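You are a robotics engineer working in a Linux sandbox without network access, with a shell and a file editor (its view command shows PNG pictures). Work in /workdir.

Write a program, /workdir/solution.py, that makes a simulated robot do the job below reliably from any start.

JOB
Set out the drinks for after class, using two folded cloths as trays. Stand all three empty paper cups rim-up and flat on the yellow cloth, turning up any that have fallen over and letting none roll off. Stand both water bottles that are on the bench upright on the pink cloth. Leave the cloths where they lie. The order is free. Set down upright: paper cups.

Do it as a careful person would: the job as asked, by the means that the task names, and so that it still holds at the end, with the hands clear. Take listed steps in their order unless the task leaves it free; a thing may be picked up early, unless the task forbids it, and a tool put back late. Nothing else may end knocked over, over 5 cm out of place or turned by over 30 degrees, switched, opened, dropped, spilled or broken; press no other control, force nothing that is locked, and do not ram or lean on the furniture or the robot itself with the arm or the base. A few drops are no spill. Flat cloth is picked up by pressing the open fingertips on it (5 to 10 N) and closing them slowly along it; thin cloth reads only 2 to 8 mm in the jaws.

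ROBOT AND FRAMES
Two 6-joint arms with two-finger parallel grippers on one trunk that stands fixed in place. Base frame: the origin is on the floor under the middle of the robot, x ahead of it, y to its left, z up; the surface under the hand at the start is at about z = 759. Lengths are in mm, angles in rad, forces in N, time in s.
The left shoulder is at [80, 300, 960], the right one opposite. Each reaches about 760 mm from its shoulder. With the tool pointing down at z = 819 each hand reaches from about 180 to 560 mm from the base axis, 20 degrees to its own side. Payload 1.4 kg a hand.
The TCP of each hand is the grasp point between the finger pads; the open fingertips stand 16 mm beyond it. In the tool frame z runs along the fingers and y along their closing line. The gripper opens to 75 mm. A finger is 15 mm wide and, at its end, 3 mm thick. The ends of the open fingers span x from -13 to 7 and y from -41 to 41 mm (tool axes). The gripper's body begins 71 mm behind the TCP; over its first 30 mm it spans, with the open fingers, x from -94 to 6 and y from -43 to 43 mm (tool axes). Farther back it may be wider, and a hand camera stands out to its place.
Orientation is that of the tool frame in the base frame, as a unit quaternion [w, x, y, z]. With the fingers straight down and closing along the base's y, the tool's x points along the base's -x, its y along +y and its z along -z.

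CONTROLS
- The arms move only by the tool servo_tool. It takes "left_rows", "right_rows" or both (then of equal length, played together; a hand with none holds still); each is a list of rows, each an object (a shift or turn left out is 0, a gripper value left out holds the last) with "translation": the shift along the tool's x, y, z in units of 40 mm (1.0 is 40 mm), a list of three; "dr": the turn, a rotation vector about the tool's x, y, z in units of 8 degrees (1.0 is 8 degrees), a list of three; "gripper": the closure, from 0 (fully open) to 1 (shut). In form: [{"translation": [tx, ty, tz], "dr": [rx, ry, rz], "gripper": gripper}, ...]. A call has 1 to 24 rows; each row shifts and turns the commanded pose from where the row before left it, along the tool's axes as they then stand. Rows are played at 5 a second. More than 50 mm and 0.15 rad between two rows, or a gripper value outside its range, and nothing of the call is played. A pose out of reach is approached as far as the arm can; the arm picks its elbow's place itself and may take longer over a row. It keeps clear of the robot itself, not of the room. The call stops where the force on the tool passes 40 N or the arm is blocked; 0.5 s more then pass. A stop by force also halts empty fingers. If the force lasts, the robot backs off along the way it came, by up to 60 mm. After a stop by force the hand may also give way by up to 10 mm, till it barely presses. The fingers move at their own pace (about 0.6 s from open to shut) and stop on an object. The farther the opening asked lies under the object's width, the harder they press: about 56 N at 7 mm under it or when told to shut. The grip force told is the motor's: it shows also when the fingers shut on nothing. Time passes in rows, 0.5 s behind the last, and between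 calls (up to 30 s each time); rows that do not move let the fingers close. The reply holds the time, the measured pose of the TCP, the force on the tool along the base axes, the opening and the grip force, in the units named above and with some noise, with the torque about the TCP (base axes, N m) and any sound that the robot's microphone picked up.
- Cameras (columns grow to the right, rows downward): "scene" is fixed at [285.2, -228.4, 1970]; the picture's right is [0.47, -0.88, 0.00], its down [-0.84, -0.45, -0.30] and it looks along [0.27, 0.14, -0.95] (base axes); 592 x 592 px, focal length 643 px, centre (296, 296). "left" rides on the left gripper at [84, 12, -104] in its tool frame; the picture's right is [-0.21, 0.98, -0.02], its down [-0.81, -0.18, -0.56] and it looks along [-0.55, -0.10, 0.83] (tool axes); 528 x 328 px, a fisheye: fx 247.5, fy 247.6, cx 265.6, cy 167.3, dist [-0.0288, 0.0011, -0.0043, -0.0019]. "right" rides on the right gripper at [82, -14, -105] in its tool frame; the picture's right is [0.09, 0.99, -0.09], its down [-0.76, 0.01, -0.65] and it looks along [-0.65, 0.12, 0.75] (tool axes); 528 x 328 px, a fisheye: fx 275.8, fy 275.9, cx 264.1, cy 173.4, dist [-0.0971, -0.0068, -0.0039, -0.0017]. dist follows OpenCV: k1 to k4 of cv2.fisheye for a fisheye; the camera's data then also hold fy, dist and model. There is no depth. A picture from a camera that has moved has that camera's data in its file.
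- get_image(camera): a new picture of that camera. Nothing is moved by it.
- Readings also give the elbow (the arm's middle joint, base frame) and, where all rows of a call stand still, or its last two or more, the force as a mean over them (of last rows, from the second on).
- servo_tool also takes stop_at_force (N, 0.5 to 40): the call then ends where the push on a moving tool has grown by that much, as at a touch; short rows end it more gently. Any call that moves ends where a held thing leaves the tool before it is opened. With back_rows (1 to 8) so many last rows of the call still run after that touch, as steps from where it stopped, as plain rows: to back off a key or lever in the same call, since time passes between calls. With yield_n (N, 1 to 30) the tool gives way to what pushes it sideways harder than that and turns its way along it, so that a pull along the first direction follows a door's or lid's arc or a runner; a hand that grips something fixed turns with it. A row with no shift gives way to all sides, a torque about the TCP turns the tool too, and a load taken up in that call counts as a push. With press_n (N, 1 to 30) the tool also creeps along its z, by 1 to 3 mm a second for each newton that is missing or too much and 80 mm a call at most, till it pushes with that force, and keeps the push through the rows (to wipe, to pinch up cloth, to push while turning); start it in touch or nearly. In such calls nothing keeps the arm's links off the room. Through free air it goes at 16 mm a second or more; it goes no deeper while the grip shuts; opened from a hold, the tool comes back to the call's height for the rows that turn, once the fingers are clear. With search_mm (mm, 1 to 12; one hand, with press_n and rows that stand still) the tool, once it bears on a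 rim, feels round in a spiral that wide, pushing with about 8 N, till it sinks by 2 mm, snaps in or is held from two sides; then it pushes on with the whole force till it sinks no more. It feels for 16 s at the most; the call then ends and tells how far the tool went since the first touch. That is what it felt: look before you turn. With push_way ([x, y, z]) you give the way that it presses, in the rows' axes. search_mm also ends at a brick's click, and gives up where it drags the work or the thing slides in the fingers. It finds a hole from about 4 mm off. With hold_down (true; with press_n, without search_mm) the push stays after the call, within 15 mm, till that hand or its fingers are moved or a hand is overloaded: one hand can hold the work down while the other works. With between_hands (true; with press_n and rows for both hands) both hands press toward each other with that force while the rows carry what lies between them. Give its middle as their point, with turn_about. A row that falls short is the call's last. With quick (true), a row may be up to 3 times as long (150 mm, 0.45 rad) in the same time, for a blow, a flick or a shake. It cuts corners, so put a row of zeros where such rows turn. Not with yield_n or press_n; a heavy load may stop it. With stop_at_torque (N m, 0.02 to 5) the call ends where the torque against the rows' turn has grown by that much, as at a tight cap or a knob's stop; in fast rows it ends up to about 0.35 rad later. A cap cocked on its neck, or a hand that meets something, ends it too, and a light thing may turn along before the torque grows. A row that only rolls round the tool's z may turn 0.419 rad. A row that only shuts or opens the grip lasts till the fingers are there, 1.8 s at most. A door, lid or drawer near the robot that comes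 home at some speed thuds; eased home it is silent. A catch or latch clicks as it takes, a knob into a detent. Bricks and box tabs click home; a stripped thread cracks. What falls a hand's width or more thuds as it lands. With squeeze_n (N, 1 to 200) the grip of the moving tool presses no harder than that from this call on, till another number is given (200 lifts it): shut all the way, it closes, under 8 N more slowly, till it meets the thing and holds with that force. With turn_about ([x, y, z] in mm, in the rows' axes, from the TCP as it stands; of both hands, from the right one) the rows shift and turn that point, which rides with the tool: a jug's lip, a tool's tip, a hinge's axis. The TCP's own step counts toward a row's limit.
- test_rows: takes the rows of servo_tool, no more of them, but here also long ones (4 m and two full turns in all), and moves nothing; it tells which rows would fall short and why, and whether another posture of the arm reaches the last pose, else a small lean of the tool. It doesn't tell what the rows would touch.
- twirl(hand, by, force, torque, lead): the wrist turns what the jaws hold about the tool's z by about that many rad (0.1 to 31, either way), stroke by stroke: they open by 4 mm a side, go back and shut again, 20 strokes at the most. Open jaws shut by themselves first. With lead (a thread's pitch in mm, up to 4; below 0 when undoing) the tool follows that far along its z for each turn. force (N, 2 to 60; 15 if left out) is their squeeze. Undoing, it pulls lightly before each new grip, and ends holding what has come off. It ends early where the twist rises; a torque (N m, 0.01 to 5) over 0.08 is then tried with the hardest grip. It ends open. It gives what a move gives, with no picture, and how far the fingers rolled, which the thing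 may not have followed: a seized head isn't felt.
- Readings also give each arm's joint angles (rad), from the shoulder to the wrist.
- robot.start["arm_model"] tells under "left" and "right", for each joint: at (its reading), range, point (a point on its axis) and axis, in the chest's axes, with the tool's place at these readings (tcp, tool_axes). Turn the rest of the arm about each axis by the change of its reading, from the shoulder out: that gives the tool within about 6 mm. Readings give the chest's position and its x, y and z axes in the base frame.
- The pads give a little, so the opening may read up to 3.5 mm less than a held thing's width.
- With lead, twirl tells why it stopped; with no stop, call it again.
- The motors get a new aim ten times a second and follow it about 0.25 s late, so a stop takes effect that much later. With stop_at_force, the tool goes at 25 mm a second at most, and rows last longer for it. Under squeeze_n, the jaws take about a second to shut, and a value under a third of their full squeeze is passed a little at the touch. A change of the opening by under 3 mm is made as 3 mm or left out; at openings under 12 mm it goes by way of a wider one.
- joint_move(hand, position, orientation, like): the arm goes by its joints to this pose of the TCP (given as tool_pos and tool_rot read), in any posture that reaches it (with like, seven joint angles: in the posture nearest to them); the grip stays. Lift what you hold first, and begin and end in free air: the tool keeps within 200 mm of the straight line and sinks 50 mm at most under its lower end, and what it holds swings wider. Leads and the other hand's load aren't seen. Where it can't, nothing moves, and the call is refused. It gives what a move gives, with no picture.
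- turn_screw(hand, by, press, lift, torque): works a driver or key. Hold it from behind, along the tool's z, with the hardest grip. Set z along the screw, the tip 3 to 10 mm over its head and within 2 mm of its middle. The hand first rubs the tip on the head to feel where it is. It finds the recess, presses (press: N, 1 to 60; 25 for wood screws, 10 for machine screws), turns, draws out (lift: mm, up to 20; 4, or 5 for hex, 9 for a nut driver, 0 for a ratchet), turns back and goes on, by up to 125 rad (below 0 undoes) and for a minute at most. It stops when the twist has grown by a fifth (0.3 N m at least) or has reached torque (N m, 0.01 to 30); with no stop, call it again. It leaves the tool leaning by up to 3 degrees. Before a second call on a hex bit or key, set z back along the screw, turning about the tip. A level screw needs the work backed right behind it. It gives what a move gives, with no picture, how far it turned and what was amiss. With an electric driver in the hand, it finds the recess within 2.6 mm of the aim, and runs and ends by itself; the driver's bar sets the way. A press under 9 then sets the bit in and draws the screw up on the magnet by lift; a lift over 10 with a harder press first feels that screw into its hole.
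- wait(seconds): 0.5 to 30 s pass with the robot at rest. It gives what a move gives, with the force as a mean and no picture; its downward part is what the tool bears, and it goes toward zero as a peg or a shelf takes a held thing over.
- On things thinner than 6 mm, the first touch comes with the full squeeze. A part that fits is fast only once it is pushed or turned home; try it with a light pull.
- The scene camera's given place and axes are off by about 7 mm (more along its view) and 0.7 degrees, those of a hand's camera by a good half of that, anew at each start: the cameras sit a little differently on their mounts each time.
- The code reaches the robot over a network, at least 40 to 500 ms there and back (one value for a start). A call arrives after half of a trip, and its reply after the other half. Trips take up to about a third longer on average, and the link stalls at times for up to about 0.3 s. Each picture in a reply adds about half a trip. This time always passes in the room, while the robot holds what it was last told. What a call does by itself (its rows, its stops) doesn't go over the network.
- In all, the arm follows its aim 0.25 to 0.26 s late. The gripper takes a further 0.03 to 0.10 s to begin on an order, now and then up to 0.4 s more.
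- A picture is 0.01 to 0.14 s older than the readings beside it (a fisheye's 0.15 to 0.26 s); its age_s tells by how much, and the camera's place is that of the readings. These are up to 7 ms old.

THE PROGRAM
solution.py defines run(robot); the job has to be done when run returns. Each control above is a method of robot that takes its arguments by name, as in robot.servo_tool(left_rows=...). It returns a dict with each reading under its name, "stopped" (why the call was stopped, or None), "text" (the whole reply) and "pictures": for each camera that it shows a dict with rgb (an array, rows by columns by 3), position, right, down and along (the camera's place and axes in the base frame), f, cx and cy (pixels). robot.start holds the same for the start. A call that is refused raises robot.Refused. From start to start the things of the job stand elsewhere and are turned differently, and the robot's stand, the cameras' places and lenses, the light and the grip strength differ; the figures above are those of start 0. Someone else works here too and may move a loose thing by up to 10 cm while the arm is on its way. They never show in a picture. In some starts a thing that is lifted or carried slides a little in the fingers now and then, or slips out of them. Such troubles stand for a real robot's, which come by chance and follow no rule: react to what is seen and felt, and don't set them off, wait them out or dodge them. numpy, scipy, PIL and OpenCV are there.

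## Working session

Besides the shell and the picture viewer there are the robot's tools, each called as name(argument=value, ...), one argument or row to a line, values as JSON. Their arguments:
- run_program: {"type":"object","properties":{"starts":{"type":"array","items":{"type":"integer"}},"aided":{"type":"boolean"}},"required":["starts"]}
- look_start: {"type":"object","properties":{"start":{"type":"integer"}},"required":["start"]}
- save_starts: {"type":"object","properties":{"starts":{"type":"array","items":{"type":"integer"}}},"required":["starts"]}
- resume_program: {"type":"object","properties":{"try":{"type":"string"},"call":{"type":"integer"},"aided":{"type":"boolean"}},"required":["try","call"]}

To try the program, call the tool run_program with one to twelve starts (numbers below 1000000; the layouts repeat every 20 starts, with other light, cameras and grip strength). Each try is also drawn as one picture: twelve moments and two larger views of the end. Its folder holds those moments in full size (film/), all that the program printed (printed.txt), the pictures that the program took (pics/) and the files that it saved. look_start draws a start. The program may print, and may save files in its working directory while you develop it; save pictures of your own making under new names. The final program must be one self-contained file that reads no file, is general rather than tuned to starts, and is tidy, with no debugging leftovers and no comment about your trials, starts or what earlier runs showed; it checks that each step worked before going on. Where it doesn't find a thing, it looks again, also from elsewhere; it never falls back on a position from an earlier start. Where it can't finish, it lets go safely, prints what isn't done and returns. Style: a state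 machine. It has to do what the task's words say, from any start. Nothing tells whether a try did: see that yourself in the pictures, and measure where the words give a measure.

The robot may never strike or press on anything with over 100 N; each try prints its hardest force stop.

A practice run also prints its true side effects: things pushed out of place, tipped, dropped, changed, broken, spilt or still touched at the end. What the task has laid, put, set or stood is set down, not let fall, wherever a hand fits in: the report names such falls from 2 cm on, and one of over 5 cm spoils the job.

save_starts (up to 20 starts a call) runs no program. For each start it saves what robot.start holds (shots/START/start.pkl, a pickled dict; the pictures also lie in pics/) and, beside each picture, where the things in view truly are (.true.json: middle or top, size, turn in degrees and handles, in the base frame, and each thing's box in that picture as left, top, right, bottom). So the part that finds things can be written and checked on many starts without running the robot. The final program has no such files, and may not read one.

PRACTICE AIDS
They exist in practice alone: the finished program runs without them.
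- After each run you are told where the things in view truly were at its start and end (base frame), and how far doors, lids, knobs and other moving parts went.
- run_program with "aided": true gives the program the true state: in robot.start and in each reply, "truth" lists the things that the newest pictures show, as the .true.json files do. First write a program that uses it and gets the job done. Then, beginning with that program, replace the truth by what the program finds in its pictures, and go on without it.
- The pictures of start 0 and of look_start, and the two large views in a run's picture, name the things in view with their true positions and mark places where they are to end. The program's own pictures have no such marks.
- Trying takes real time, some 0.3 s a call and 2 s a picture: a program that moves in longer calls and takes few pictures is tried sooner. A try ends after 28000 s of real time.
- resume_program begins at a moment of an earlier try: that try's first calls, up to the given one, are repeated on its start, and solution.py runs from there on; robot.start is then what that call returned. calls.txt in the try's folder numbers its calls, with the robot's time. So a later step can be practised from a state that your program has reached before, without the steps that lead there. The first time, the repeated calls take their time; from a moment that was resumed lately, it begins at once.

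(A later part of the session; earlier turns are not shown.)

run_program(
  starts=[10002,11005,12008,13009,14011,15012,16013,17016,18017,19018],
)

```text
start 10002: the program ran to its end; ended at 904 s after 535 calls; force stops 0; side effects: none; picture: runs/024_start10002/film.png
truly, at the start (base frame, mm): paper cup middle [675.0, 181.0, 793.0], turned 8.0 degrees; folded cleaning cloth middle [438.0, 408.0, 765.0]; paper cup middle [614.0, -279.0, 793.0], turned 48.0 degrees; paper cup middle [602.0, -5.0, 813.0], turned -2.0 degrees; water bottle middle [562.0, 224.0, 862.0], turned 84.0 degrees; folded cleaning cloth middle [444.0, 2.0, 765.0]; water bottle middle [504.0, -176.0, 862.0], turned 46.0 degrees; chalk block middle [479.0, -420.0, 786.0], turned 5.0 degrees; lid middle [504.0, -176.0, 966.0], turned 46.0 degrees; lid middle [562.0, 224.0, 966.0], turned 84.0 degrees; cream box front latch middle [755.0, -149.0, 908.0], turned to 30.0 degrees (shut 0.0, open 100.0); grey lid handle middle [761.0, -483.0, 773.0], slid to -0.0 (shut 0.0, open 12.0); box lid middle [761.0, -483.0, 767.0], turned -40.0 degrees; silver collar handle middle [801.0, 167.0, 779.0], turned to -0.0 degrees (shut 0.0, open 42.0); spring collar middle [799.0, 188.0, 773.0], turned 132.0 degrees
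truly, at the end (base frame, mm): paper cup middle [505.0, 396.0, 829.0], turned 65.0 degrees; folded cleaning cloth middle [438.0, 408.0, 764.0]; paper cup middle [399.0, 380.0, 829.0], turned -27.0 degrees; paper cup middle [442.0, 475.0, 829.0], turned 69.0 degrees; water bottle middle [459.0, 37.0, 875.0], turned 62.0 degrees; folded cleaning cloth middle [444.0, 1.0, 764.0]; water bottle middle [420.0, -45.0, 871.0], turned 69.0 degrees; chalk block middle [479.0, -420.0, 786.0], turned 5.0 degrees; lid middle [417.0, -48.0, 974.0], turned 69.0 degrees; lid middle [457.0, 38.0, 978.0], turned 62.0 degrees
truly, parts that move: cream box front latch turns from 0 (shut) to 100 (open) degrees: 30 at the start, 30 to 30 on the way, 30 at the end; grey lid handle slides from 0 (shut) to 12 (open) mm: -0 at the start, -0 to -0 on the way, -0 at the end; silver collar handle turns from 0 (shut) to 42 (open) degrees: -0 at the start, -0 to -0 on the way, -0 at the end; silver collar handle turns from 0 (shut) to 42 (open) degrees: -0 at the start, -0 to -0 on the way, 0 at the end; silver collar handle turns from 0 (shut) to 42 (open) degrees: -0 at the start, -0 to -0 on the way, -0 at the end; silver collar handle turns from 0 (shut) to 42 (open) degrees: -0 at the start, -0 to -0 on the way, -0 at the end; silver collar handle turns from 0 (shut) to 42 (open) degrees: 0 at the start, 0 to 0 on the way, 0 at the end
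The step 'set_down' broke off: stopped in row 7 (right hand): the held thing left the tool; the commanded pose is now the measured one
Done: 3 of 3 cups stand on the yellow cloth.
Done: 2 of 2 bottles stand on the pink cloth.

start 11005: the program ran to its end; ended at 648 s after 442 calls; force stops 0; side effects: none; picture: runs/024_start11005/film.png
truly, at the start (base frame, mm): paper cup middle [696.0, -5.0, 790.0], turned -9.0 degrees; folded cleaning cloth middle [335.0, -134.0, 763.0]; paper cup middle [454.0, -131.0, 806.0], turned -129.0 degrees; paper cup middle [639.0, -152.0, 806.0], turned -147.0 degrees; water bottle middle [588.0, 17.0, 860.0], turned -73.0 degrees; folded cleaning cloth middle [407.0, 342.0, 763.0]; water bottle middle [501.0, -204.0, 860.0], turned -126.0 degrees; lid middle [501.0, -204.0, 963.0], turned -126.0 degrees; chalk block middle [548.0, -444.0, 796.0], turned -9.0 degrees; lid middle [588.0, 17.0, 963.0], turned -73.0 degrees; cream box front latch middle [803.0, -257.0, 905.0], turned to 30.0 degrees (shut 0.0, open 100.0); sponge middle [537.0, -685.0, 769.0]; silver collar handle middle [781.0, 144.0, 776.0], turned to -0.0 degrees (shut 0.0, open 42.0); spring collar middle [778.0, 165.0, 770.0], turned 137.0 degrees
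truly, at the end (base frame, mm): paper cup middle [308.0, -74.0, 822.0], turned -81.0 degrees; folded cleaning cloth middle [335.0, -133.0, 761.0]; paper cup middle [270.0, -177.0, 820.0], turned -82.0 degrees; paper cup middle [376.0, -159.0, 820.0], turned -108.0 degrees; water bottle middle [454.0, 355.0, 871.0], turned -38.0 degrees; folded cleaning cloth middle [408.0, 341.0, 761.0]; water bottle middle [367.0, 323.0, 868.0], turned -43.0 degrees; lid middle [365.0, 326.0, 971.0], turned -43.0 degrees; lid middle [453.0, 352.0, 975.0], turned -38.0 degrees; chalk block middle [548.0, -444.0, 796.0], turned -9.0 degrees
truly, parts that move: cream box front latch turns from 0 (shut) to 100 (open) degrees: 30 at the start, 30 to 30 on the way, 30 at the end; silver collar handle turns from 0 (shut) to 42 (open) degrees: -0 at the start, -0 to -0 on the way, -0 at the end; silver collar handle turns from 0 (shut) to 42 (open) degrees: -0 at the start, -0 to -0 on the way, -0 at the end; silver collar handle turns from 0 (shut) to 42 (open) degrees: -0 at the start, -0 to -0 on the way, -0 at the end; silver collar handle turns from 0 (shut) to 42 (open) degrees: -0 at the start, -0 to -0 on the way, -0 at the end; silver collar handle turns from 0 (shut) to 42 (open) degrees: 0 at the start, 0 to 0 on the way, 0 at the end; grey lid handle slides from 0 (shut) to 12 (open) mm: -0 at the start, -0 to -0 on the way, -0 at the end; silver collar handle turns from 0 (shut) to 42 (open) degrees: -0 at the start, -0 to -0 on the way, -0 at the end
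Done: 3 of 3 cups stand on the yellow cloth.
Done: 2 of 2 bottles stand on the pink cloth.

start 12008: the program ran to its end; ended at 633 s after 441 calls; force stops 0; side effects: none; picture: runs/024_start12008/film.png
truly, at the start (base frame, mm): paper cup middle [625.0, 137.0, 794.0], turned -115.0 degrees; folded cleaning cloth middle [396.0, -7.0, 768.0]; paper cup middle [776.0, -117.0, 794.0], turned -30.0 degrees; paper cup middle [742.0, -32.0, 818.0], turned 66.0 degrees; water bottle middle [726.0, 112.0, 865.0], turned -4.0 degrees; folded cleaning cloth middle [527.0, 341.0, 768.0]; water bottle middle [729.0, -231.0, 865.0], turned 100.0 degrees; chalk block middle [610.0, -365.0, 801.0], turned -10.0 degrees; lid middle [729.0, -231.0, 968.0], turned 100.0 degrees; lid middle [726.0, 112.0, 968.0], turned -4.0 degrees
truly, at the end (base frame, mm): paper cup middle [443.0, 3.0, 833.0], turned 31.0 degrees; folded cleaning cloth middle [397.0, -6.0, 766.0]; paper cup middle [369.0, -70.0, 832.0], turned 77.0 degrees; paper cup middle [340.0, 33.0, 832.0], turned 127.0 degrees; water bottle middle [530.0, 301.0, 877.0], turned 17.0 degrees; folded cleaning cloth middle [527.0, 341.0, 767.0]; water bottle middle [521.0, 391.0, 873.0], turned -151.0 degrees; lid middle [521.0, 397.0, 976.0], turned -151.0 degrees; lid middle [529.0, 307.0, 981.0], turned 17.0 degrees; chalk block middle [610.0, -365.0, 801.0], turned -10.0 degrees
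truly, parts that move: silver collar handle turns from 0 (shut) to 42 (open) degrees: -0 at the start, -0 to -0 on the way, -0 at the end; cream box front latch turns from 0 (shut) to 100 (open) degrees: 30 at the start, 30 to 30 on the way, 30 at the end; silver collar handle turns from 0 (shut) to 42 (open) degrees: -0 at the start, -0 to -0 on the way, -0 at the end; silver collar handle turns from 0 (shut) to 42 (open) degrees: -0 at the start, -0 to -0 on the way, -0 at the end; grey lid handle slides from 0 (shut) to 12 (open) mm: -0 at the start, -0 to -0 on the way, -0 at the end; silver collar handle turns from 0 (shut) to 42 (open) degrees: -0 at the start, -0 to -0 on the way, -0 at the end; silver collar handle turns from 0 (shut) to 42 (open) degrees: 0 at the start, 0 to 0 on the way, 0 at the end
Done: 3 of 3 cups stand on the yellow cloth.
Done: 2 of 2 bottles stand on the pink cloth.

start 13009: the program ran to its end; ended at 929 s after 523 calls; force stops 0; side effects: none; picture: runs/024_start13009/film.png
truly, at the start (base frame, mm): paper cup middle [566.0, 345.0, 791.0], turned 54.0 degrees; folded cleaning cloth middle [345.0, 411.0, 763.0]; paper cup middle [743.0, -114.0, 792.0], turned -168.0 degrees; paper cup middle [672.0, 120.0, 810.0], turned -128.0 degrees; water bottle middle [651.0, 309.0, 860.0], turned 16.0 degrees; folded cleaning cloth middle [392.0, 94.0, 763.0]; water bottle middle [670.0, -20.0, 860.0], turned -7.0 degrees; chalk block middle [591.0, -309.0, 796.0], turned -42.0 degrees; sponge middle [674.0, -506.0, 770.0]; lid middle [670.0, -20.0, 963.0], turned -7.0 degrees; plate post middle [591.0, 810.0, 838.0], turned -132.0 degrees
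truly, at the end (base frame, mm): paper cup middle [298.0, 394.0, 825.0], turned -30.0 degrees; folded cleaning cloth middle [345.0, 411.0, 761.0]; paper cup middle [404.0, 377.0, 824.0], turned 152.0 degrees; paper cup middle [371.0, 477.0, 825.0], turned -118.0 degrees; water bottle middle [396.0, 134.0, 872.0], turned -25.0 degrees; folded cleaning cloth middle [392.0, 94.0, 762.0]; water bottle middle [388.0, 43.0, 868.0], turned 51.0 degrees; lid middle [395.0, 136.0, 975.0], turned -25.0 degrees; chalk block middle [591.0, -309.0, 796.0], turned -42.0 degrees; lid middle [387.0, 38.0, 971.0], turned 51.0 degrees
truly, parts that move: silver collar handle turns from 0 (shut) to 42 (open) degrees: -0 at the start, -0 to -0 on the way, -0 at the end; silver collar handle turns from 0 (shut) to 42 (open) degrees: -0 at the start, -0 to -0 on the way, -0 at the end; silver collar handle turns from 0 (shut) to 42 (open) degrees: -0 at the start, -0 to -0 on the way, -0 at the end; silver collar handle turns from 0 (shut) to 42 (open) degrees: 0 at the start, 0 to 0 on the way, 0 at the end; cream box front latch turns from 0 (shut) to 100 (open) degrees: 30 at the start, 30 to 30 on the way, 30 at the end; silver collar handle turns from 0 (shut) to 42 (open) degrees: -0 at the start, -0 to -0 on the way, -0 at the end; grey lid handle slides from 0 (shut) to 12 (open) mm: -0 at the start, -0 to -0 on the way, -0 at the end; silver collar handle turns from 0 (shut) to 42 (open) degrees: -0 at the start, -0 to -0 on the way, -0 at the end
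The step 'carry' broke off: stopped in row 23 (right hand): the held thing left the tool; the commanded pose is now the measured one
Done: 3 of 3 cups stand on the yellow cloth.
Done: 2 of 2 bottles stand on the pink cloth.

start 14011: the program ran to its end; ended at 586 s after 389 calls; force stops 0; side effects: none; picture: runs/024_start14011/film.png
truly, at the start (base frame, mm): paper cup middle [620.0, 285.0, 789.0], turned -16.0 degrees; folded cleaning cloth middle [463.0, 407.0, 760.0]; paper cup middle [438.0, -82.0, 789.0], turned -82.0 degrees; paper cup middle [626.0, 36.0, 806.0], turned 87.0 degrees; water bottle middle [670.0, 133.0, 857.0], turned -73.0 degrees; folded cleaning cloth middle [439.0, 78.0, 760.0]; water bottle middle [527.0, -71.0, 857.0], turned -65.0 degrees; lid middle [527.0, -71.0, 961.0], turned -65.0 degrees; chalk block middle [673.0, -239.0, 771.0], turned -19.0 degrees; lid middle [670.0, 133.0, 961.0], turned -73.0 degrees; silver collar handle middle [829.0, 305.0, 773.0], turned to -0.0 degrees (shut 0.0, open 42.0); spring collar middle [822.0, 325.0, 768.0], turned 145.0 degrees
truly, at the end (base frame, mm): paper cup middle [481.0, 474.0, 821.0], turned -68.0 degrees; folded cleaning cloth middle [464.0, 408.0, 759.0]; paper cup middle [526.0, 379.0, 820.0], turned -125.0 degrees; paper cup middle [418.0, 389.0, 821.0], turned 147.0 degrees; water bottle middle [475.0, 105.0, 869.0], turned -103.0 degrees; folded cleaning cloth middle [439.0, 78.0, 759.0]; water bottle middle [399.0, 49.0, 865.0], turned -12.0 degrees; lid middle [472.0, 105.0, 973.0], turned -103.0 degrees; lid middle [396.0, 45.0, 969.0], turned -12.0 degrees
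truly, parts that move: silver collar handle turns from 0 (shut) to 42 (open) degrees: -0 at the start, -0 to -0 on the way, -0 at the end; silver collar handle turns from 0 (shut) to 42 (open) degrees: -0 at the start, -0 to -0 on the way, -0 at the end; silver collar handle turns from 0 (shut) to 42 (open) degrees: -0 at the start, -0 to -0 on the way, -0 at the end; cream box front latch turns from 0 (shut) to 100 (open) degrees: 30 at the start, 30 to 30 on the way, 30 at the end; silver collar handle turns from 0 (shut) to 42 (open) degrees: -0 at the start, -0 to -0 on the way, -0 at the end; silver collar handle turns from 0 (shut) to 42 (open) degrees: 0 at the start, 0 to 0 on the way, 0 at the end
Done: 3 of 3 cups stand on the yellow cloth.
Done: 2 of 2 bottles stand on the pink cloth.

start 15012: the program ran to its end; ended at 679 s after 471 calls; force stops 0; side effects: none; picture: runs/024_start15012/film.png
truly, at the start (base frame, mm): 
truly, at the end (base frame, mm): 
truly, parts that move: cream box front latch turns from 0 (shut) to 100 (open) degrees: 30 at the start, 30 to 30 on the way, 30 at the end; silver collar handle turns from 0 (shut) to 42 (open) degrees: -0 at the start, -0 to -0 on the way, -0 at the end; silver collar handle turns from 0 (shut) to 42 (open) degrees: -0 at the start, -0 to -0 on the way, -0 at the end; silver collar handle turns from 0 (shut) to 42 (open) degrees: -0 at the start, -0 to -0 on the way, -0 at the end; silver collar handle turns from 0 (shut) to 42 (open) degrees: 0 at the start, 0 to 0 on the way, 0 at the end; silver collar handle turns from 0 (shut) to 42 (open) degrees: -0 at the start, -0 to -0 on the way, -0 at the end
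Done: 3 of 3 cups stand on the yellow cloth.
Done: 2 of 2 bottles stand on the pink cloth.

start 16013: the program ran to its end; ended at 479 s after 353 calls; force stops 0; side effects: none; picture: runs/024_start16013/film.png
truly, at the start (base frame, mm): paper cup middle [729.0, 231.0, 826.0], turned 174.0 degrees; folded cleaning cloth middle [446.0, 27.0, 779.0]; paper cup middle [458.0, -136.0, 804.0], turned -149.0 degrees; paper cup middle [724.0, 23.0, 825.0], turned -21.0 degrees; water bottle middle [653.0, 250.0, 876.0], turned 167.0 degrees; folded cleaning cloth middle [481.0, 360.0, 779.0]; water bottle middle [503.0, -215.0, 876.0], turned -146.0 degrees; lid middle [503.0, -215.0, 979.0], turned -146.0 degrees; chalk block middle [655.0, -325.0, 789.0], turned -35.0 degrees; lid middle [653.0, 250.0, 979.0], turned 167.0 degrees; sponge middle [618.0, -600.0, 786.0]
truly, at the end (base frame, mm): paper cup middle [460.0, 89.0, 842.0], turned 139.0 degrees; folded cleaning cloth middle [447.0, 27.0, 778.0]; paper cup middle [510.0, 2.0, 841.0], turned -1.0 degrees; paper cup middle [409.0, 1.0, 841.0], turned -59.0 degrees; water bottle middle [470.0, 405.0, 887.0], turned -172.0 degrees; folded cleaning cloth middle [481.0, 360.0, 777.0]; water bottle middle [494.0, 313.0, 884.0], turned -75.0 degrees; lid middle [466.0, 405.0, 991.0], turned -172.0 degrees; lid middle [494.0, 307.0, 987.0], turned -75.0 degrees; chalk block middle [655.0, -325.0, 789.0], turned -35.0 degrees; sponge middle [618.0, -600.0, 786.0]
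truly, parts that move: silver collar handle turns from 0 (shut) to 42 (open) degrees: -0 at the start, -0 to -0 on the way, -0 at the end; silver collar handle turns from 0 (shut) to 42 (open) degrees: -0 at the start, -0 to -0 on the way, -0 at the end; silver collar handle turns from 0 (shut) to 42 (open) degrees: -0 at the start, -0 to -0 on the way, -0 at the end; silver collar handle turns from 0 (shut) to 42 (open) degrees: -0 at the start, -0 to -0 on the way, -0 at the end; cream box front latch turns from 0 (shut) to 100 (open) degrees: 30 at the start, 30 to 30 on the way, 30 at the end; grey lid handle slides from 0 (shut) to 12 (open) mm: -0 at the start, -0 to -0 on the way, -0 at the end; silver collar handle turns from 0 (shut) to 42 (open) degrees: 0 at the start, 0 to 0 on the way, 0 at the end; silver collar handle turns from 0 (shut) to 42 (open) degrees: -0 at the start, -0 to -0 on the way, -0 at the end
Done: 3 of 3 cups stand on the yellow cloth.
Done: 2 of 2 bottles stand on the pink cloth.

start 17016: the program ran to its end; ended at 583 s after 394 calls; force stops 0; side effects: none; picture: runs/024_start17016/film.png
truly, at the start (base frame, mm): paper cup middle [550.0, 122.0, 802.0], turned -13.0 degrees; folded cleaning cloth middle [409.0, -89.0, 772.0]; paper cup middle [697.0, -377.0, 802.0], turned -108.0 degrees; paper cup middle [623.0, -37.0, 817.0], turned -52.0 degrees; water bottle middle [639.0, 140.0, 869.0], turned -11.0 degrees; folded cleaning cloth middle [402.0, 215.0, 772.0]; water bottle middle [617.0, -283.0, 869.0], turned 121.0 degrees; lid middle [617.0, -283.0, 973.0], turned 121.0 degrees; chalk block middle [588.0, -494.0, 783.0], turned 16.0 degrees; lid middle [639.0, 140.0, 973.0], turned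 -11.0 degrees
truly, at the end (base frame, mm): paper cup middle [347.0, -52.0, 831.0], turned -56.0 degrees; folded cleaning cloth middle [410.0, -88.0, 771.0]; paper cup middle [419.0, -134.0, 831.0], turned -44.0 degrees; paper cup middle [453.0, -32.0, 831.0], turned -9.0 degrees; water bottle middle [432.0, 257.0, 881.0], turned -1.0 degrees; folded cleaning cloth middle [402.0, 215.0, 771.0]; water bottle middle [379.0, 176.0, 878.0], turned -143.0 degrees; lid middle [434.0, 261.0, 984.0], turned -1.0 degrees; lid middle [377.0, 171.0, 981.0], turned -143.0 degrees; chalk block middle [588.0, -494.0, 783.0], turned 16.0 degrees
truly, parts that move: silver collar handle turns from 0 (shut) to 42 (open) degrees: -0 at the start, -0 to -0 on the way, -0 at the end; silver collar handle turns from 0 (shut) to 42 (open) degrees: -0 at the start, -0 to -0 on the way, -0 at the end; silver collar handle turns from 0 (shut) to 42 (open) degrees: -0 at the start, -0 to -0 on the way, -0 at the end; silver collar handle turns from 0 (shut) to 42 (open) degrees: -0 at the start, -0 to -0 on the way, -0 at the end; cream box front latch turns from 0 (shut) to 100 (open) degrees: 30 at the start, 30 to 30 on the way, 30 at the end; silver collar handle turns from 0 (shut) to 42 (open) degrees: 0 at the start, 0 to 0 on the way, 0 at the end; grey lid handle slides from 0 (shut) to 12 (open) mm: -0 at the start, -0 to -0 on the way, -0 at the end
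Done: 3 of 3 cups stand on the yellow cloth.
Done: 2 of 2 bottles stand on the pink cloth.

start 18017: the program ran to its end; ended at 615 s after 352 calls; force stops 0; side effects: none; picture: runs/024_start18017/film.png
truly, at the start (base frame, mm): paper cup middle [544.0, 397.0, 797.0], turned 81.0 degrees; folded cleaning cloth middle [370.0, 24.0, 767.0]; paper cup middle [546.0, -72.0, 797.0], turned -158.0 degrees; paper cup middle [658.0, 22.0, 814.0], turned 60.0 degrees; water bottle middle [628.0, 337.0, 864.0], turned 43.0 degrees; folded cleaning cloth middle [327.0, 419.0, 767.0]; water bottle middle [517.0, -167.0, 864.0], turned 180.0 degrees; lid middle [517.0, -167.0, 967.0], turned 180.0 degrees; chalk block middle [642.0, -232.0, 777.0], turned 31.0 degrees; plate post middle [575.0, 775.0, 842.0], turned -67.0 degrees; sponge middle [653.0, -579.0, 774.0]; cream box front latch middle [777.0, -189.0, 910.0], turned to 30.0 degrees (shut 0.0, open 100.0); lid middle [628.0, 337.0, 967.0], turned 43.0 degrees
truly, at the end (base frame, mm): paper cup middle [433.0, -14.0, 827.0], turned 137.0 degrees; folded cleaning cloth middle [370.0, 23.0, 765.0]; paper cup middle [398.0, 90.0, 827.0], turned 109.0 degrees; paper cup middle [323.0, 8.0, 828.0], turned 25.0 degrees; water bottle middle [291.0, 433.0, 876.0], turned 37.0 degrees; folded cleaning cloth middle [327.0, 419.0, 766.0]; water bottle middle [372.0, 404.0, 872.0], turned -105.0 degrees; lid middle [377.0, 402.0, 975.0], turned -105.0 degrees; lid middle [296.0, 432.0, 980.0], turned 37.0 degrees
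truly, parts that move: cream box front latch turns from 0 (shut) to 100 (open) degrees: 30 at the start, 30 to 30 on the way, 30 at the end; silver collar handle turns from 0 (shut) to 42 (open) degrees: -0 at the start, -0 to -0 on the way, -0 at the end; silver collar handle turns from 0 (shut) to 42 (open) degrees: -0 at the start, -0 to -0 on the way, -0 at the end; silver collar handle turns from 0 (shut) to 42 (open) degrees: 0 at the start, 0 to 0 on the way, 0 at the end; silver collar handle turns from 0 (shut) to 42 (open) degrees: -0 at the start, -0 to -0 on the way, -0 at the end; silver collar handle turns from 0 (shut) to 42 (open) degrees: -0 at the start, -0 to -0 on the way, -0 at the end
Done: 3 of 3 cups stand on the yellow cloth.
Done: 2 of 2 bottles stand on the pink cloth.

start 19018: the program ran to its end; ended at 750 s after 503 calls; force stops 0; side effects: none; picture: runs/024_start19018/film.png
truly, at the start (base frame, mm): paper cup middle [817.0, 92.0, 799.0], turned -71.0 degrees; folded cleaning cloth middle [562.0, 232.0, 771.0]; paper cup middle [453.0, -370.0, 799.0], turned -46.0 degrees; paper cup middle [613.0, -186.0, 821.0], turned 67.0 degrees; water bottle middle [731.0, 53.0, 868.0], turned -109.0 degrees; folded cleaning cloth middle [378.0, -39.0, 771.0]; water bottle middle [553.0, -256.0, 868.0], turned -34.0 degrees; chalk block middle [340.0, -355.0, 804.0], turned -22.0 degrees; lid middle [553.0, -256.0, 971.0], turned -34.0 degrees; storage box middle [656.0, -432.0, 840.0], turned 72.0 degrees; cream box front latch middle [704.0, -283.0, 913.0], turned to 30.0 degrees (shut 0.0, open 100.0); grey lid handle middle [382.0, -628.0, 778.0], slid to -0.0 (shut 0.0, open 12.0); box lid middle [382.0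, -628.0, 772.0], turned -80.0 degrees; cream box rear latch middle [606.0, -589.0, 903.0], turned to 80.0 degrees (shut 0.0, open 100.0); sponge middle [126.0, -560.0, 777.0]; silver collar handle middle [754.0, -196.0, 773.0], turned to -0.0 degrees (shut 0.0, open 42.0)
truly, at the end (base frame, mm): paper cup middle [609.0, 245.0, 836.0], turned -97.0 degrees; folded cleaning cloth middle [563.0, 232.0, 769.0]; paper cup middle [508.0, 271.0, 836.0], turned 28.0 degrees; paper cup middle [529.0, 169.0, 835.0], turned 152.0 degrees; water bottle middle [339.0, -57.0, 880.0], turned -179.0 degrees; folded cleaning cloth middle [378.0, -39.0, 769.0]; water bottle middle [425.0, -19.0, 876.0], turned 43.0 degrees; chalk block middle [340.0, -355.0, 804.0], turned -22.0 degrees; cream box rear latch middle [606.0, -589.0, 903.0], turned to 80.0 degrees (shut 0.0, open 100.0); lid middle [337.0, -56.0, 983.0], turned -179.0 degrees; grey lid handle middle [382.0, -628.0, 778.0], slid to -0.0 (shut 0.0, open 12.0); box lid middle [382.0, -628.0, 772.0], turned -80.0 degrees; storage box middle [656.0, -432.0, 840.0], turned 72.0 degrees; cream box front latch middle [704.0, -283.0, 913.0], turned to 30.0 degrees (shut 0.0, open 100.0); lid middle [427.0, -23.0, 979.0], turned 43.0 degrees; sponge middle [126.0, -560.0, 777.0]
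truly, parts that move: cream box front latch turns from 0 (shut) to 100 (open) degrees: 30 at the start, 30 to 30 on the way, 30 at the end; grey lid handle slides from 0 (shut) to 12 (open) mm: -0 at the start, -0 to -0 on the way, -0 at the end; cream box rear latch turns from 0 (shut) to 100 (open) degrees: 80 at the start, 80 to 80 on the way, 80 at the end; silver collar handle turns from 0 (shut) to 42 (open) degrees: -0 at the start, -0 to -0 on the way, -0 at the end; silver collar handle turns from 0 (shut) to 42 (open) degrees: -0 at the start, -0 to -0 on the way, -0 at the end; silver collar handle turns from 0 (shut) to 42 (open) degrees: -0 at the start, -0 to -0 on the way, -0 at the end; silver collar handle turns from 0 (shut) to 42 (open) degrees: -0.1 at the start, -0.1 to -0.1 on the way, -0.1 at the end; silver collar handle turns from 0 (shut) to 42 (open) degrees: 0 at the start, 0 to 0 on the way, 0 at the end
Done: 3 of 3 cups stand on the yellow cloth.
Done: 2 of 2 bottles stand on the pink cloth.
```

```bash
cd /workdir; ls runs/024_start15012 runs/024_start15012/film; ls runs/024_start15012/pics | tail -30 | tr '\n' ' '; python3 -c "
from PIL import Image; print(Image.open('runs/024_start15012/film.png').size)"
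```

```text
runs/024_start15012:
calls.txt
film
film.png
pics
printed.txt
solution.py

runs/024_start15012/film:
00_0s.png
01_53s.png
02_154s.png
03_204s.png
04_267s.png
05_386s.png
06_422s.png
07_472s.png
08_506s.png
09_537s.png
10_612s.png
11_679s.png
451_left.json 451_left.png 454_left.json 454_left.png 457_left.json 457_left.png 460_left.json 460_left.png 463_right.json 463_right.png 466_right.json 466_right.png 469_right.json 469_right.png 473_right.json 473_right.png 476_right.json 476_right.png 479_right.json 479_right.png 482_right.json 482_right.png 485_right.json 485_right.png 488_right.json 488_right.png 491_right.json 491_right.png 494_right.json 494_right.png (1280, 1000)
```

View /workdir/runs/024_start15012/film.png

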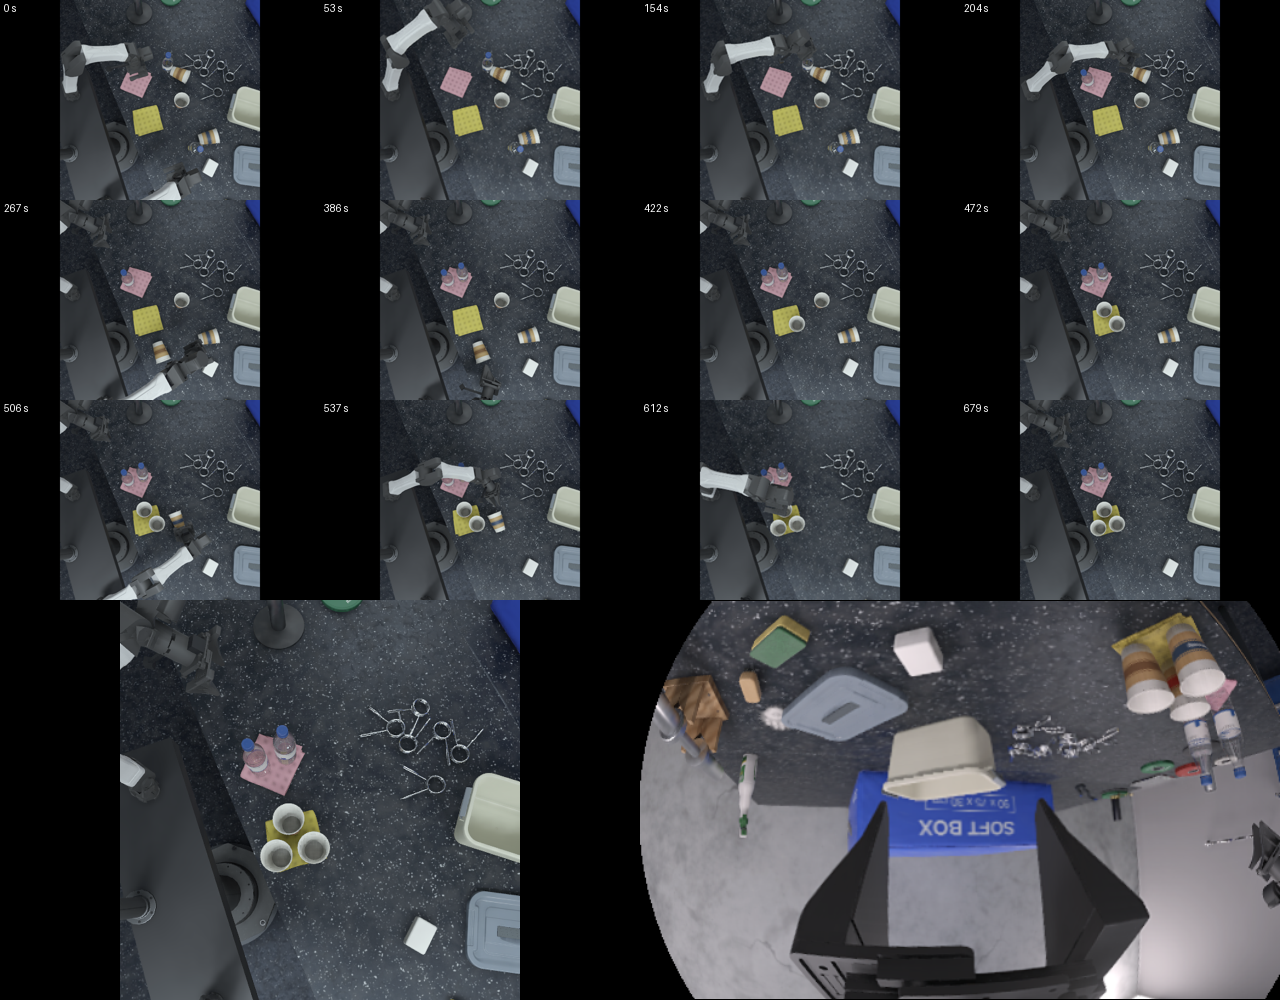

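```bash
cd /workdir && cat > dev/ends.py <<'EOF'
import sys,glob,cv2,numpy as np
T=[]
for d in sorted(glob.glob('/workdir/runs/'+sys.argv[1])):
    im=cv2.imread(sorted(glob.glob(d+'/film/*.png'))[-1]); h=cv2.cvtColor(im,cv2.COLOR_BGR2HSV)
    row=[]
    for m in((h[...,0]>22)&(h[...,0]<36)&(h[...,1]>90)&(h[...,2]>80),((h[...,0]>158)|(h[...,0]<3))&(h[...,1]>45)&(h[...,1]<130)&(h[...,2]>90)):
        s=cv2.blur(m.astype(np.float32),(71,71)); y,x=np.argwhere(s>.97*s.max()).mean(0)
        row.append(cv2.resize(cv2.getRectSubPix(im,(140,140),(x,y)),(256,256),interpolation=cv2.INTER_CUBIC))
    t=np.vstack(row); cv2.putText(t,d.split('start')[-1],(4,18),0,.6,(255,255,255),2); T.append(t)
while len(T)%5: T.append(0*T[0])
cv2.imwrite('/tmp/ends.jpg',np.vstack([np.hstack(T[i:i+5]) for i in range(0,len(T),5)]))
EOF
python3 dev/ends.py '024*'
```

```text
(no output)
```

View /tmp/ends.jpg

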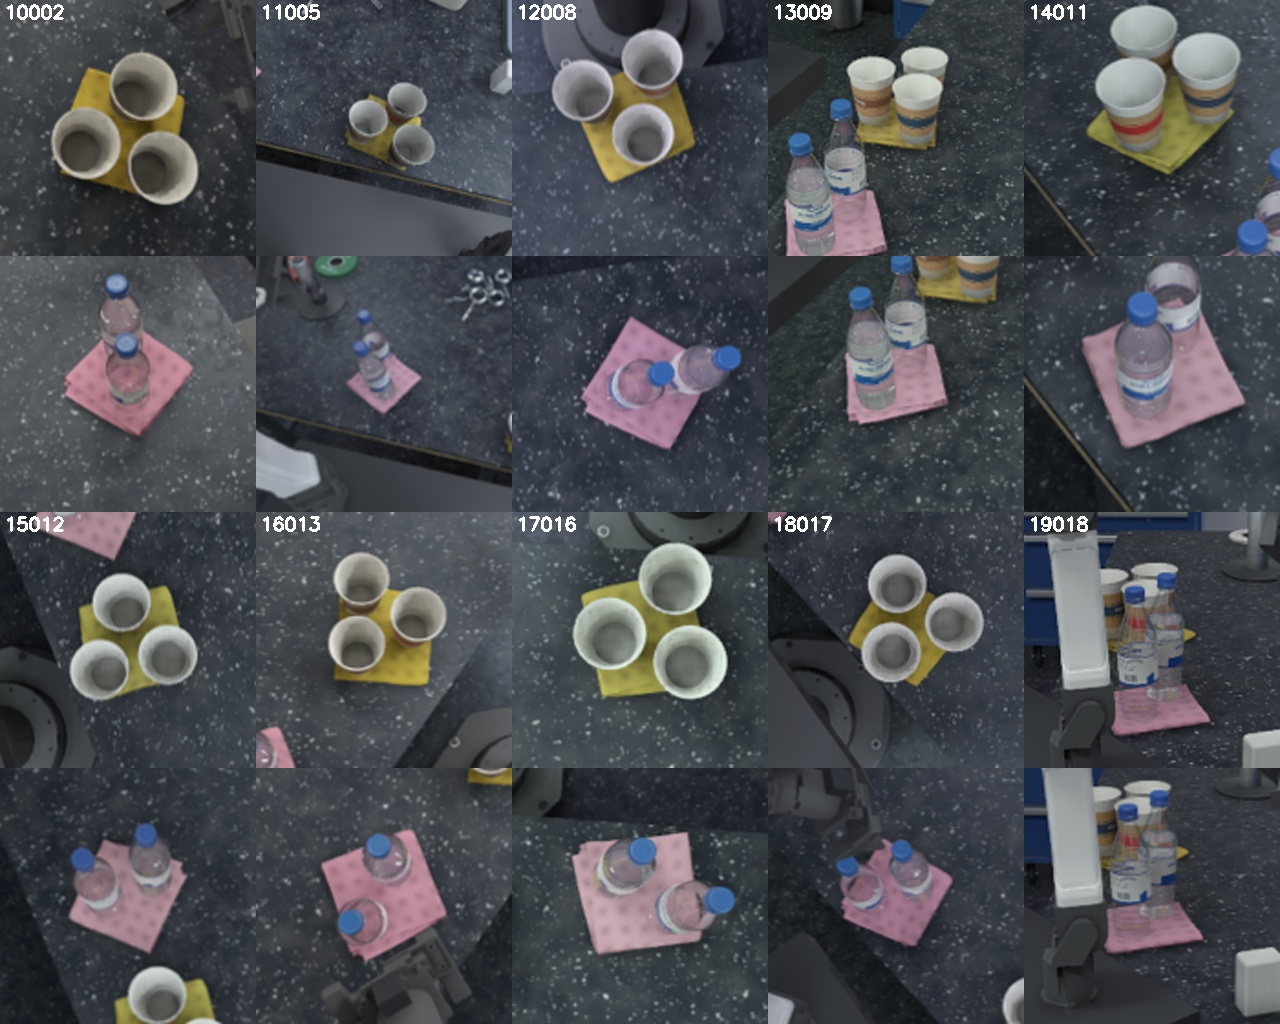

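```bash
cd /workdir && cmp solution.py final_024.py && echo same; cat src/70_plan.py
```

```text
same
# ---------------------------------------------------------------- planning

# A grip in a thing's axes: the tool's pose and the way out of it; the jaws' width for
# taking, holding and letting go; how far off the jaws may be; the squeeze; the
# greatest tilt of the thing that it bears; and its cost.
Grip = namedtuple("Grip", "name p R out opening width release leeway squeeze tilt cost")
Hold = namedtuple("Hold", "hand grip frame")
Transfer = namedtuple("Transfer", "thing goal pick place")

LIFT = 32.0
SLANT = 22 * DEG                     # between the tool's z and the way the fingers point
POINTING = turn(1, SLANT)[:, 2]
FINGERTIP = np.array([-1.0, 0.0, 16.0])


def pad_points():
    """Points all over the front part of a finger's pad."""
    z = np.arange(16, -40, -1.0)
    x = np.linspace(FINGER_EDGE, np.interp(-z, -FINGER[:, 0], FINGER[:, 1]), 20)
    return np.stack([x, 0 * x, z + 0 * x], -1).reshape(-1, 3)


def rim_grips(cup):
    """Pinches of the rim, one finger inside the cup."""
    grips, pad = [], pad_points()
    wall = turn(1, cup.taper)
    for flip, lean in itertools.product((-1, 1), (-50, -42, -30, -15, 0, 15, 30, 42, 50)):
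        R = turn(2, flip * np.pi / 2) @ turn(1, np.pi + lean * DEG - SLANT)
        along, high = (pad @ R.T)[:, 1:].T
        for depth in range(25, 9, -1):
            inside = along[high < high.min() + depth]
            if np.ptp(inside) < 38:
                break
        bow = np.ptp(inside) ** 2 / (8 * cup.size[2])
        p = [-bow / 2, -(inside.min() + inside.max()) / 2, -high.min() - depth]
        out = -wall @ R @ POINTING * (depth + 22) / np.cos(lean * DEG)
        grips.append(Grip("rim", [cup.size[2], 0, cup.height] + wall @ p, wall @ R, out,
                          24, 4, 18, 2.2, 20, np.pi, 0.5 * abs(lean / 50) ** 3))
    return grips


def foot_grips(cup):
    """Grips across the foot of a fallen cup. The last ones, for a far cup, barely span it."""
    grips, leans = [], np.outer([70, 90, 110, 55, 40, 20, 80, 100, 30], [1, -1]).ravel() * DEG
    for (depth, cost), lean in itertools.product(((9, 0.5), (1, 1.2), (-6, 2.4), (-11, 4)), leans):
        R = turn(1, lean - SLANT)
        tip = ([depth * np.sin(lean), 0, 7 + depth * np.cos(lean)] if depth > 5
               else [depth * np.sign(lean), 0, 11])
        grips.append(Grip("foot", tip - R @ FINGERTIP, R, -45 * R @ POINTING,
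                          JAW_MAX, 2 * cup.radii[0], JAW_MAX, 1.6, 8, np.pi, cost))
    return grips


def cap_grips(bottle):
    """Grips of the cap of a bottle that stands."""
    grips = []
    for lean in (-15, 0, 15, 30, 45, 60, 72, 82, 92):
        R = turn(1, np.pi - lean * DEG)
        grips.append(Grip("cap", 0.965 * bottle.height * UP + R @ [8, 0, 2], R,
                          45 * unit(0.6 * UP - R[:, 2]), 56, 2 * bottle.size[1], 56, 2.5, 200, 0.5,
                          0.5 * abs((lean - 20) / 50) ** 3))
    return grips


def body_grips(bottle):
    """Grips round a fallen bottle."""
    grips = []
    for lean in (50, 65, 80, 100, -80, -100, 115, 130, 150, 30, -30, -50, -65, -115, -130, -150):
        R = turn(1, np.pi - lean * DEG)
        grips.append(Grip("body", 0.5 * bottle.height * UP + R @ [6, 0, -2], R, -60 * R @ POINTING,
                          JAW_MAX, 2 * bottle.radii[0], JAW_MAX, 2.0, 25, np.pi, 1.0))
    return grips


# For each kind of thing: its usual grips, and the spare ones for when it has fallen.
GRIPS = {Cup: (rim_grips, foot_grips), Bottle: (cap_grips, body_grips)}


def tool_pose(thing, frame, grip):
    """The tool's pose in a grip, `frame` being the thing's axes."""
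    return thing.foot + frame @ grip.p, frame @ grip.R


def raised(hand, p, R):
    """The TCP's place after a lift; a stretched arm has to come back a little for it."""
    back = unit((arm_root(hand) - p) * [1, 1, 0])
    elbow = ik(hand, p + LIFT * UP, R)[..., 2:3]
    return p + LIFT * UP + back * np.interp(elbow, [0.25, 0.7], [12, 0])


def crowding(gap):
    return np.where(gap < 0, np.inf, 0.6 * np.exp(-np.maximum(gap, 0) / 9))


class Site:
    """A thing at a place, with every hold by which a hand can take or leave it there.

    At a high cost, a hold may cut into the hand's margins by `stint` mm.
    """

    def __init__(self, thing, grips, room, vacant=True, stint=0.0):
        self.thing, self.grips, self.vacant, self.gaps = thing, grips, vacant, {}
        frames = frame_along(thing.axis) @ turn(2, np.arange(0, 360, 15 if vacant else 5) * DEG)
        parts = []
        for h, hand in enumerate(HANDS):
            p, R = map(np.array, zip(*[tool_pose(thing, frames, grip) for grip in grips]))
            out = np.array([frames @ grip.out for grip in grips])
            q = ik(hand, np.stack([p, p + out, raised(hand, p, R)], 2), R[:, :, None])
            for g, grip in enumerate(grips):
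                spins = np.flatnonzero((joint_room(q[g]).min(1) > -0.1)
                                       & (q[g, ..., 2].min(1) > 0.3) & (thing.tilt <= grip.tilt))
                if not len(spins):
                    continue
                read = room.models[hand].readings(q[g, spins], rounds=2)
                slack = joint_room(read).min(1)
                centres, radii = room.balls(hand, q[g, spins], grip.opening)
                gaps = (np.minimum(room.distance(hand, centres), centres[..., 2] - room.z + 2)
                        - radii).min((1, 2))
                cut = np.clip(-gaps, 0, stint)
                own = (thing.distance(centres[:, :2]) - radii)[..., radii > 16]
                costs = (grip.cost + crowding(gaps + cut) + 3 * (cut > 0) + cut
                         + crowding(10 * own.min((1, 2))) + 0.03 * norm(read[:, 0, 4:])
                         + np.interp(read[:, 0, 2], [0.46, 0.65, 0.85, 1.1], [3, 0.9, 0.15, 0]))
                keep = np.isfinite(costs)
                parts.append((np.full(keep.sum(), h * len(grips) + g), frames[spins[keep]],
                              costs[keep], centres[keep].astype(np.float32)))
                self.radii = radii
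        self.keys, self.frames, self.costs, self.centres = (
            map(np.concatenate, zip(*parts)) if parts else np.zeros((4, 0), int))

    def costs_among(self, things):
        """The cost of each hold while these other things are there."""
        costs = self.costs
        for other in things if len(costs) else ():
            if other not in self.gaps:
                gaps = (other.distance(self.centres) - self.radii).min((1, 2))
                self.gaps[other] = crowding(gaps) + self.hindrance(other)
            costs = costs + self.gaps[other]
        return costs

    def hindrance(self, other):
        """What it costs that the other thing stands in this one's place, or hangs over it."""
        shell = self.thing.shell(8, 24)
        if self.vacant:
            return np.inf if other.distance(shell).min() < 0.5 else 0.0
        overlap = -other.distance(shell + np.arange(0, 130, 20)[:, None, None] * UP).min()
        propped = other.lowest() > self.thing.lowest() + 25
        return 8.0 if overlap > (-4 if propped else 25) else 0.04 * max(overlap, 0)

    def best_by_grip(self, things):
        best = np.full(2 * len(self.grips), np.inf)
        np.minimum.at(best, self.keys, self.costs_among(things))
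        return best

    def hold(self, key, things):
        best = np.argmin(np.where(self.keys == key, self.costs_among(things), np.inf))
        return Hold(HANDS[key // len(self.grips)], self.grips[key % len(self.grips)],
                    self.frames[best])


def stands_on(thing, cloth):
    """Whether a thing stands flat on a cloth, its foot hardly over the edge."""
    return (thing.tilt < thing.MOST_TILT and abs(thing.lowest() - cloth.z) < 10
            and cloth.inset(thing.foot)[0] > 0.7 * thing.radii[0])


def arrangements(model, cloth, fixed):
    """Sets of places on the cloth for the things that join the fixed ones, the best first."""
    foot, wide = model.radii[0], 2 * model.radii.max()
    taken = np.reshape([thing.middle[:2] for thing in fixed], (-1, 2))

    def margins(x):
        places = np.vstack([x.reshape(-1, 2), taken])
        gaps = [norm(a - b) - wide for i, a in enumerate(x.reshape(-1, 2)) for b in places[i + 1:]]
        return cloth.inset(x.reshape(-1, 2)) - foot, np.array(gaps)

    def strain(x):
        edges, gaps = margins(x)
        return np.logaddexp(0, np.r_[model.FROM_EDGE[1] - edges, model.APART[1] - gaps] / 5)

    found = []
    for angle in np.arange(12) * np.pi / 6 / model.COUNT if len(fixed) < model.COUNT else ():
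        start = list(cloth.middle + 55 * (ring(model.COUNT) @ turn(2, angle))[:, :2])
        for place in taken:
            start.pop(np.argmin(norm(start - place)))
        fit = least_squares(strain, np.ravel(start), diff_step=1e-3, x_scale=5.0, max_nfev=40)
        edges, gaps = margins(fit.x)
        if edges.min() > model.FROM_EDGE[0] and gaps.min() > model.APART[0]:
            found.append((fit.cost, fit.x.reshape(-1, 2)))
    distinct = []
    for cost, places in sorted(found, key=lambda entry: entry[0]):
        if all(norm(places[:, None] - other).min(1).max() > 22 for _, other in distinct):
            distinct.append((cost, places))
    return [(0.3 * cost, [model.resting(xy, UP, cloth.z) for xy in places])
            for cost, places in distinct[:4]] if len(fixed) < model.COUNT else [(0.0, [])]


def stop_places(room, things, model, axes, count):
    """Poses on the bare bench between the arms in which a thing may be left on its way."""
    spots = level_grid((320, -300), (700, 310), 15.0, room.z).reshape(-1, 3)
    places = []
    for axis in axes:
        body = model.resting(np.zeros(2), axis, 0)
        lying = abs(axis[2]) < 0.9
        heights = np.linspace(0.1, 0.85, 4) * body.height
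        along = spots[:, None] + body.foot + heights[:, None] * axis
        need = body.radius(heights) + (15 if lying else 10)
        bare = (room.clutter.bare_around(along) - need).min(1)
        free = np.min([np.full(len(spots), 30)]
                      + [(thing.distance(along) - need).min(1) for thing in things], 0)
        merit = np.minimum(bare, 20) + free - 0.25 * norm(spots[:, :2] - [470, 0])
        merit[bare < 0] = -np.inf
        for _ in range(count):
            if np.isfinite(merit.max()):
                spot = spots[np.argmax(merit)]
                merit[norm(spots - spot) < (110 if lying else 65)] = -np.inf
                places.append(model.resting(spot[:2], axis, room.z))
    return places


class Planner:
    """Finds the order, the hands, the grips and the stops on the way.

    A thorough one also lays fallen things down elsewhere to get a better hold of them.
    After failures, the grips' costs are shuffled so that others get their turn.
    """

    LEFT_OUT, STINT = 30.0, 4.0

    def __init__(self, room, things, thorough, failures):
        self.room, self.things = room, things
        self.stops, self.layouts, self.settled, self.starts = {}, {}, [], []
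        chance = np.random.RandomState(failures)
        for kind in GRIPS:
            alike = [thing for thing in things if type(thing) is kind]
            fixed, layouts = self.settle(alike, room.cloths[kind.CLOTH])
            self.settled += fixed
            if len(fixed) == len(alike):
                continue
            model = alike[0]
            grips, places = GRIPS[kind][0](model), stop_places(room, things, model, [UP], 9)
            fallen = [thing for thing in alike if thing.tilt > 0.5]
            if thorough and fallen:
                grips += self.spare_grips(fallen)
                places += stop_places(room, things, model, model.lying_axes(12), 6)
            grips = [grip._replace(cost=grip.cost + chance.uniform(0, min(0.4 * failures, 2)))
                     for grip in grips]
            self.stops[kind] = [Site(place, grips, room) for place in places]
            self.layouts[kind] = [(cost, [Site(slot, grips, room) for slot in slots])
                                  for cost, slots in layouts]
            self.starts += [Site(thing, grips, room, False, self.STINT * thorough)
                            for thing in alike if thing not in fixed]

    @staticmethod
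    def settle(alike, cloth):
        """The things that may stay on the cloth, and the arrangements for the rest."""
        standing = [thing for thing in alike if stands_on(thing, cloth)]
        for count in range(len(standing), -1, -1) if alike else ():
            for fixed in itertools.combinations(standing, count):
                layouts = arrangements(alike[0], cloth, fixed)
                if layouts:
                    return fixed, layouts
        return (), [(0.0, [])]

    def spare_grips(self, fallen):
        """The firmest of the spare grips, and those that suit the fallen things best."""
        grips, chosen = GRIPS[type(fallen[0])][1](fallen[0]), set(range(6))
        for thing in fallen:
            site = Site(thing, grips, self.room, False, self.STINT)
            for among in ([], [other for other in self.things if other is not thing]):
                costs = site.best_by_grip(among)
                chosen |= {key % len(grips) for key in np.argsort(costs)[:6] if costs[key] < np.inf}
        return [grips[k] for k in sorted(chosen)]

    def routes(self, start, goals, others):
        """For each goal: the cost of getting there, and the first transfer's site and grip."""
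        sites = goals + self.stops[type(start.thing)]
        holds = np.array([site.best_by_grip(others) for site in sites])
        first = 1 + start.best_by_grip(others) + holds
        cost, via = first.min(1), np.arange(len(sites))
        hops = 1 + (holds[len(goals):, None] + holds).min(2)
        for _ in range(2 if len(hops) else 0):
            onward = cost[len(goals):, None] + hops
            better = onward.min(0) < cost
            via = np.where(better, via[len(goals) + onward.argmin(0)], via)
            cost = np.minimum(cost, onward.min(0))
        return [(cost[k], sites[via[k]], first[via[k]].argmin()) for k in range(len(goals))]

    def search(self, starts, slots, placed, memo):
        """The least cost of bringing the things at `starts` to `slots`, and the first step."""
        if (starts, slots) not in memo:
            best = self.LEFT_OUT * len(starts), None
            for start in starts:
                rest = tuple(site for site in starts if site is not start)
                others = placed + [site.thing for site in rest]
                goals = [slot for slot in slots if type(slot.thing) is type(start.thing)]
                routes = self.routes(start, goals, others) if goals else []
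                for goal, (cost, site, key) in zip(goals, routes):
                    if cost < best[0]:
                        cost += self.search(rest, tuple(slot for slot in slots if slot is not goal),
                                            placed + [goal.thing], memo)[0]
                        if cost < best[0]:
                            best = cost, (start, site, key, others)
            memo[starts, slots] = best
        return memo[starts, slots]

    def cheapest(self):
        """Tries the arrangements on one cloth after the other."""
        chosen = {kind: layouts[0] for kind, layouts in self.layouts.items()}
        best = (np.inf if chosen else 0.0), None
        for kind in self.layouts:
            for layout in self.layouts[kind]:
                trial = {**chosen, kind: layout}
                slots = tuple(slot for _, slots in trial.values() for slot in slots)
                cost, step = self.search(tuple(self.starts), slots, self.settled, {})
                cost += sum(cost for cost, _ in trial.values())
                if cost < best[0]:
                    best, chosen = (cost, step), trial
        return best


def next_transfer(room, things, failures):
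    """The first transfer of the best plan, or None if nothing more can be done."""
    for thorough in (False, True):
        cost, step = Planner(room, things, thorough, failures).cheapest()
        if cost < Planner.LEFT_OUT:
            break
    DEVLOG['cost'] = cost  #DEV
    if step is None:
        return None
    start, site, key, others = step
    return Transfer(start.thing, site.thing, start.hold(key, others), site.hold(key, others))
```

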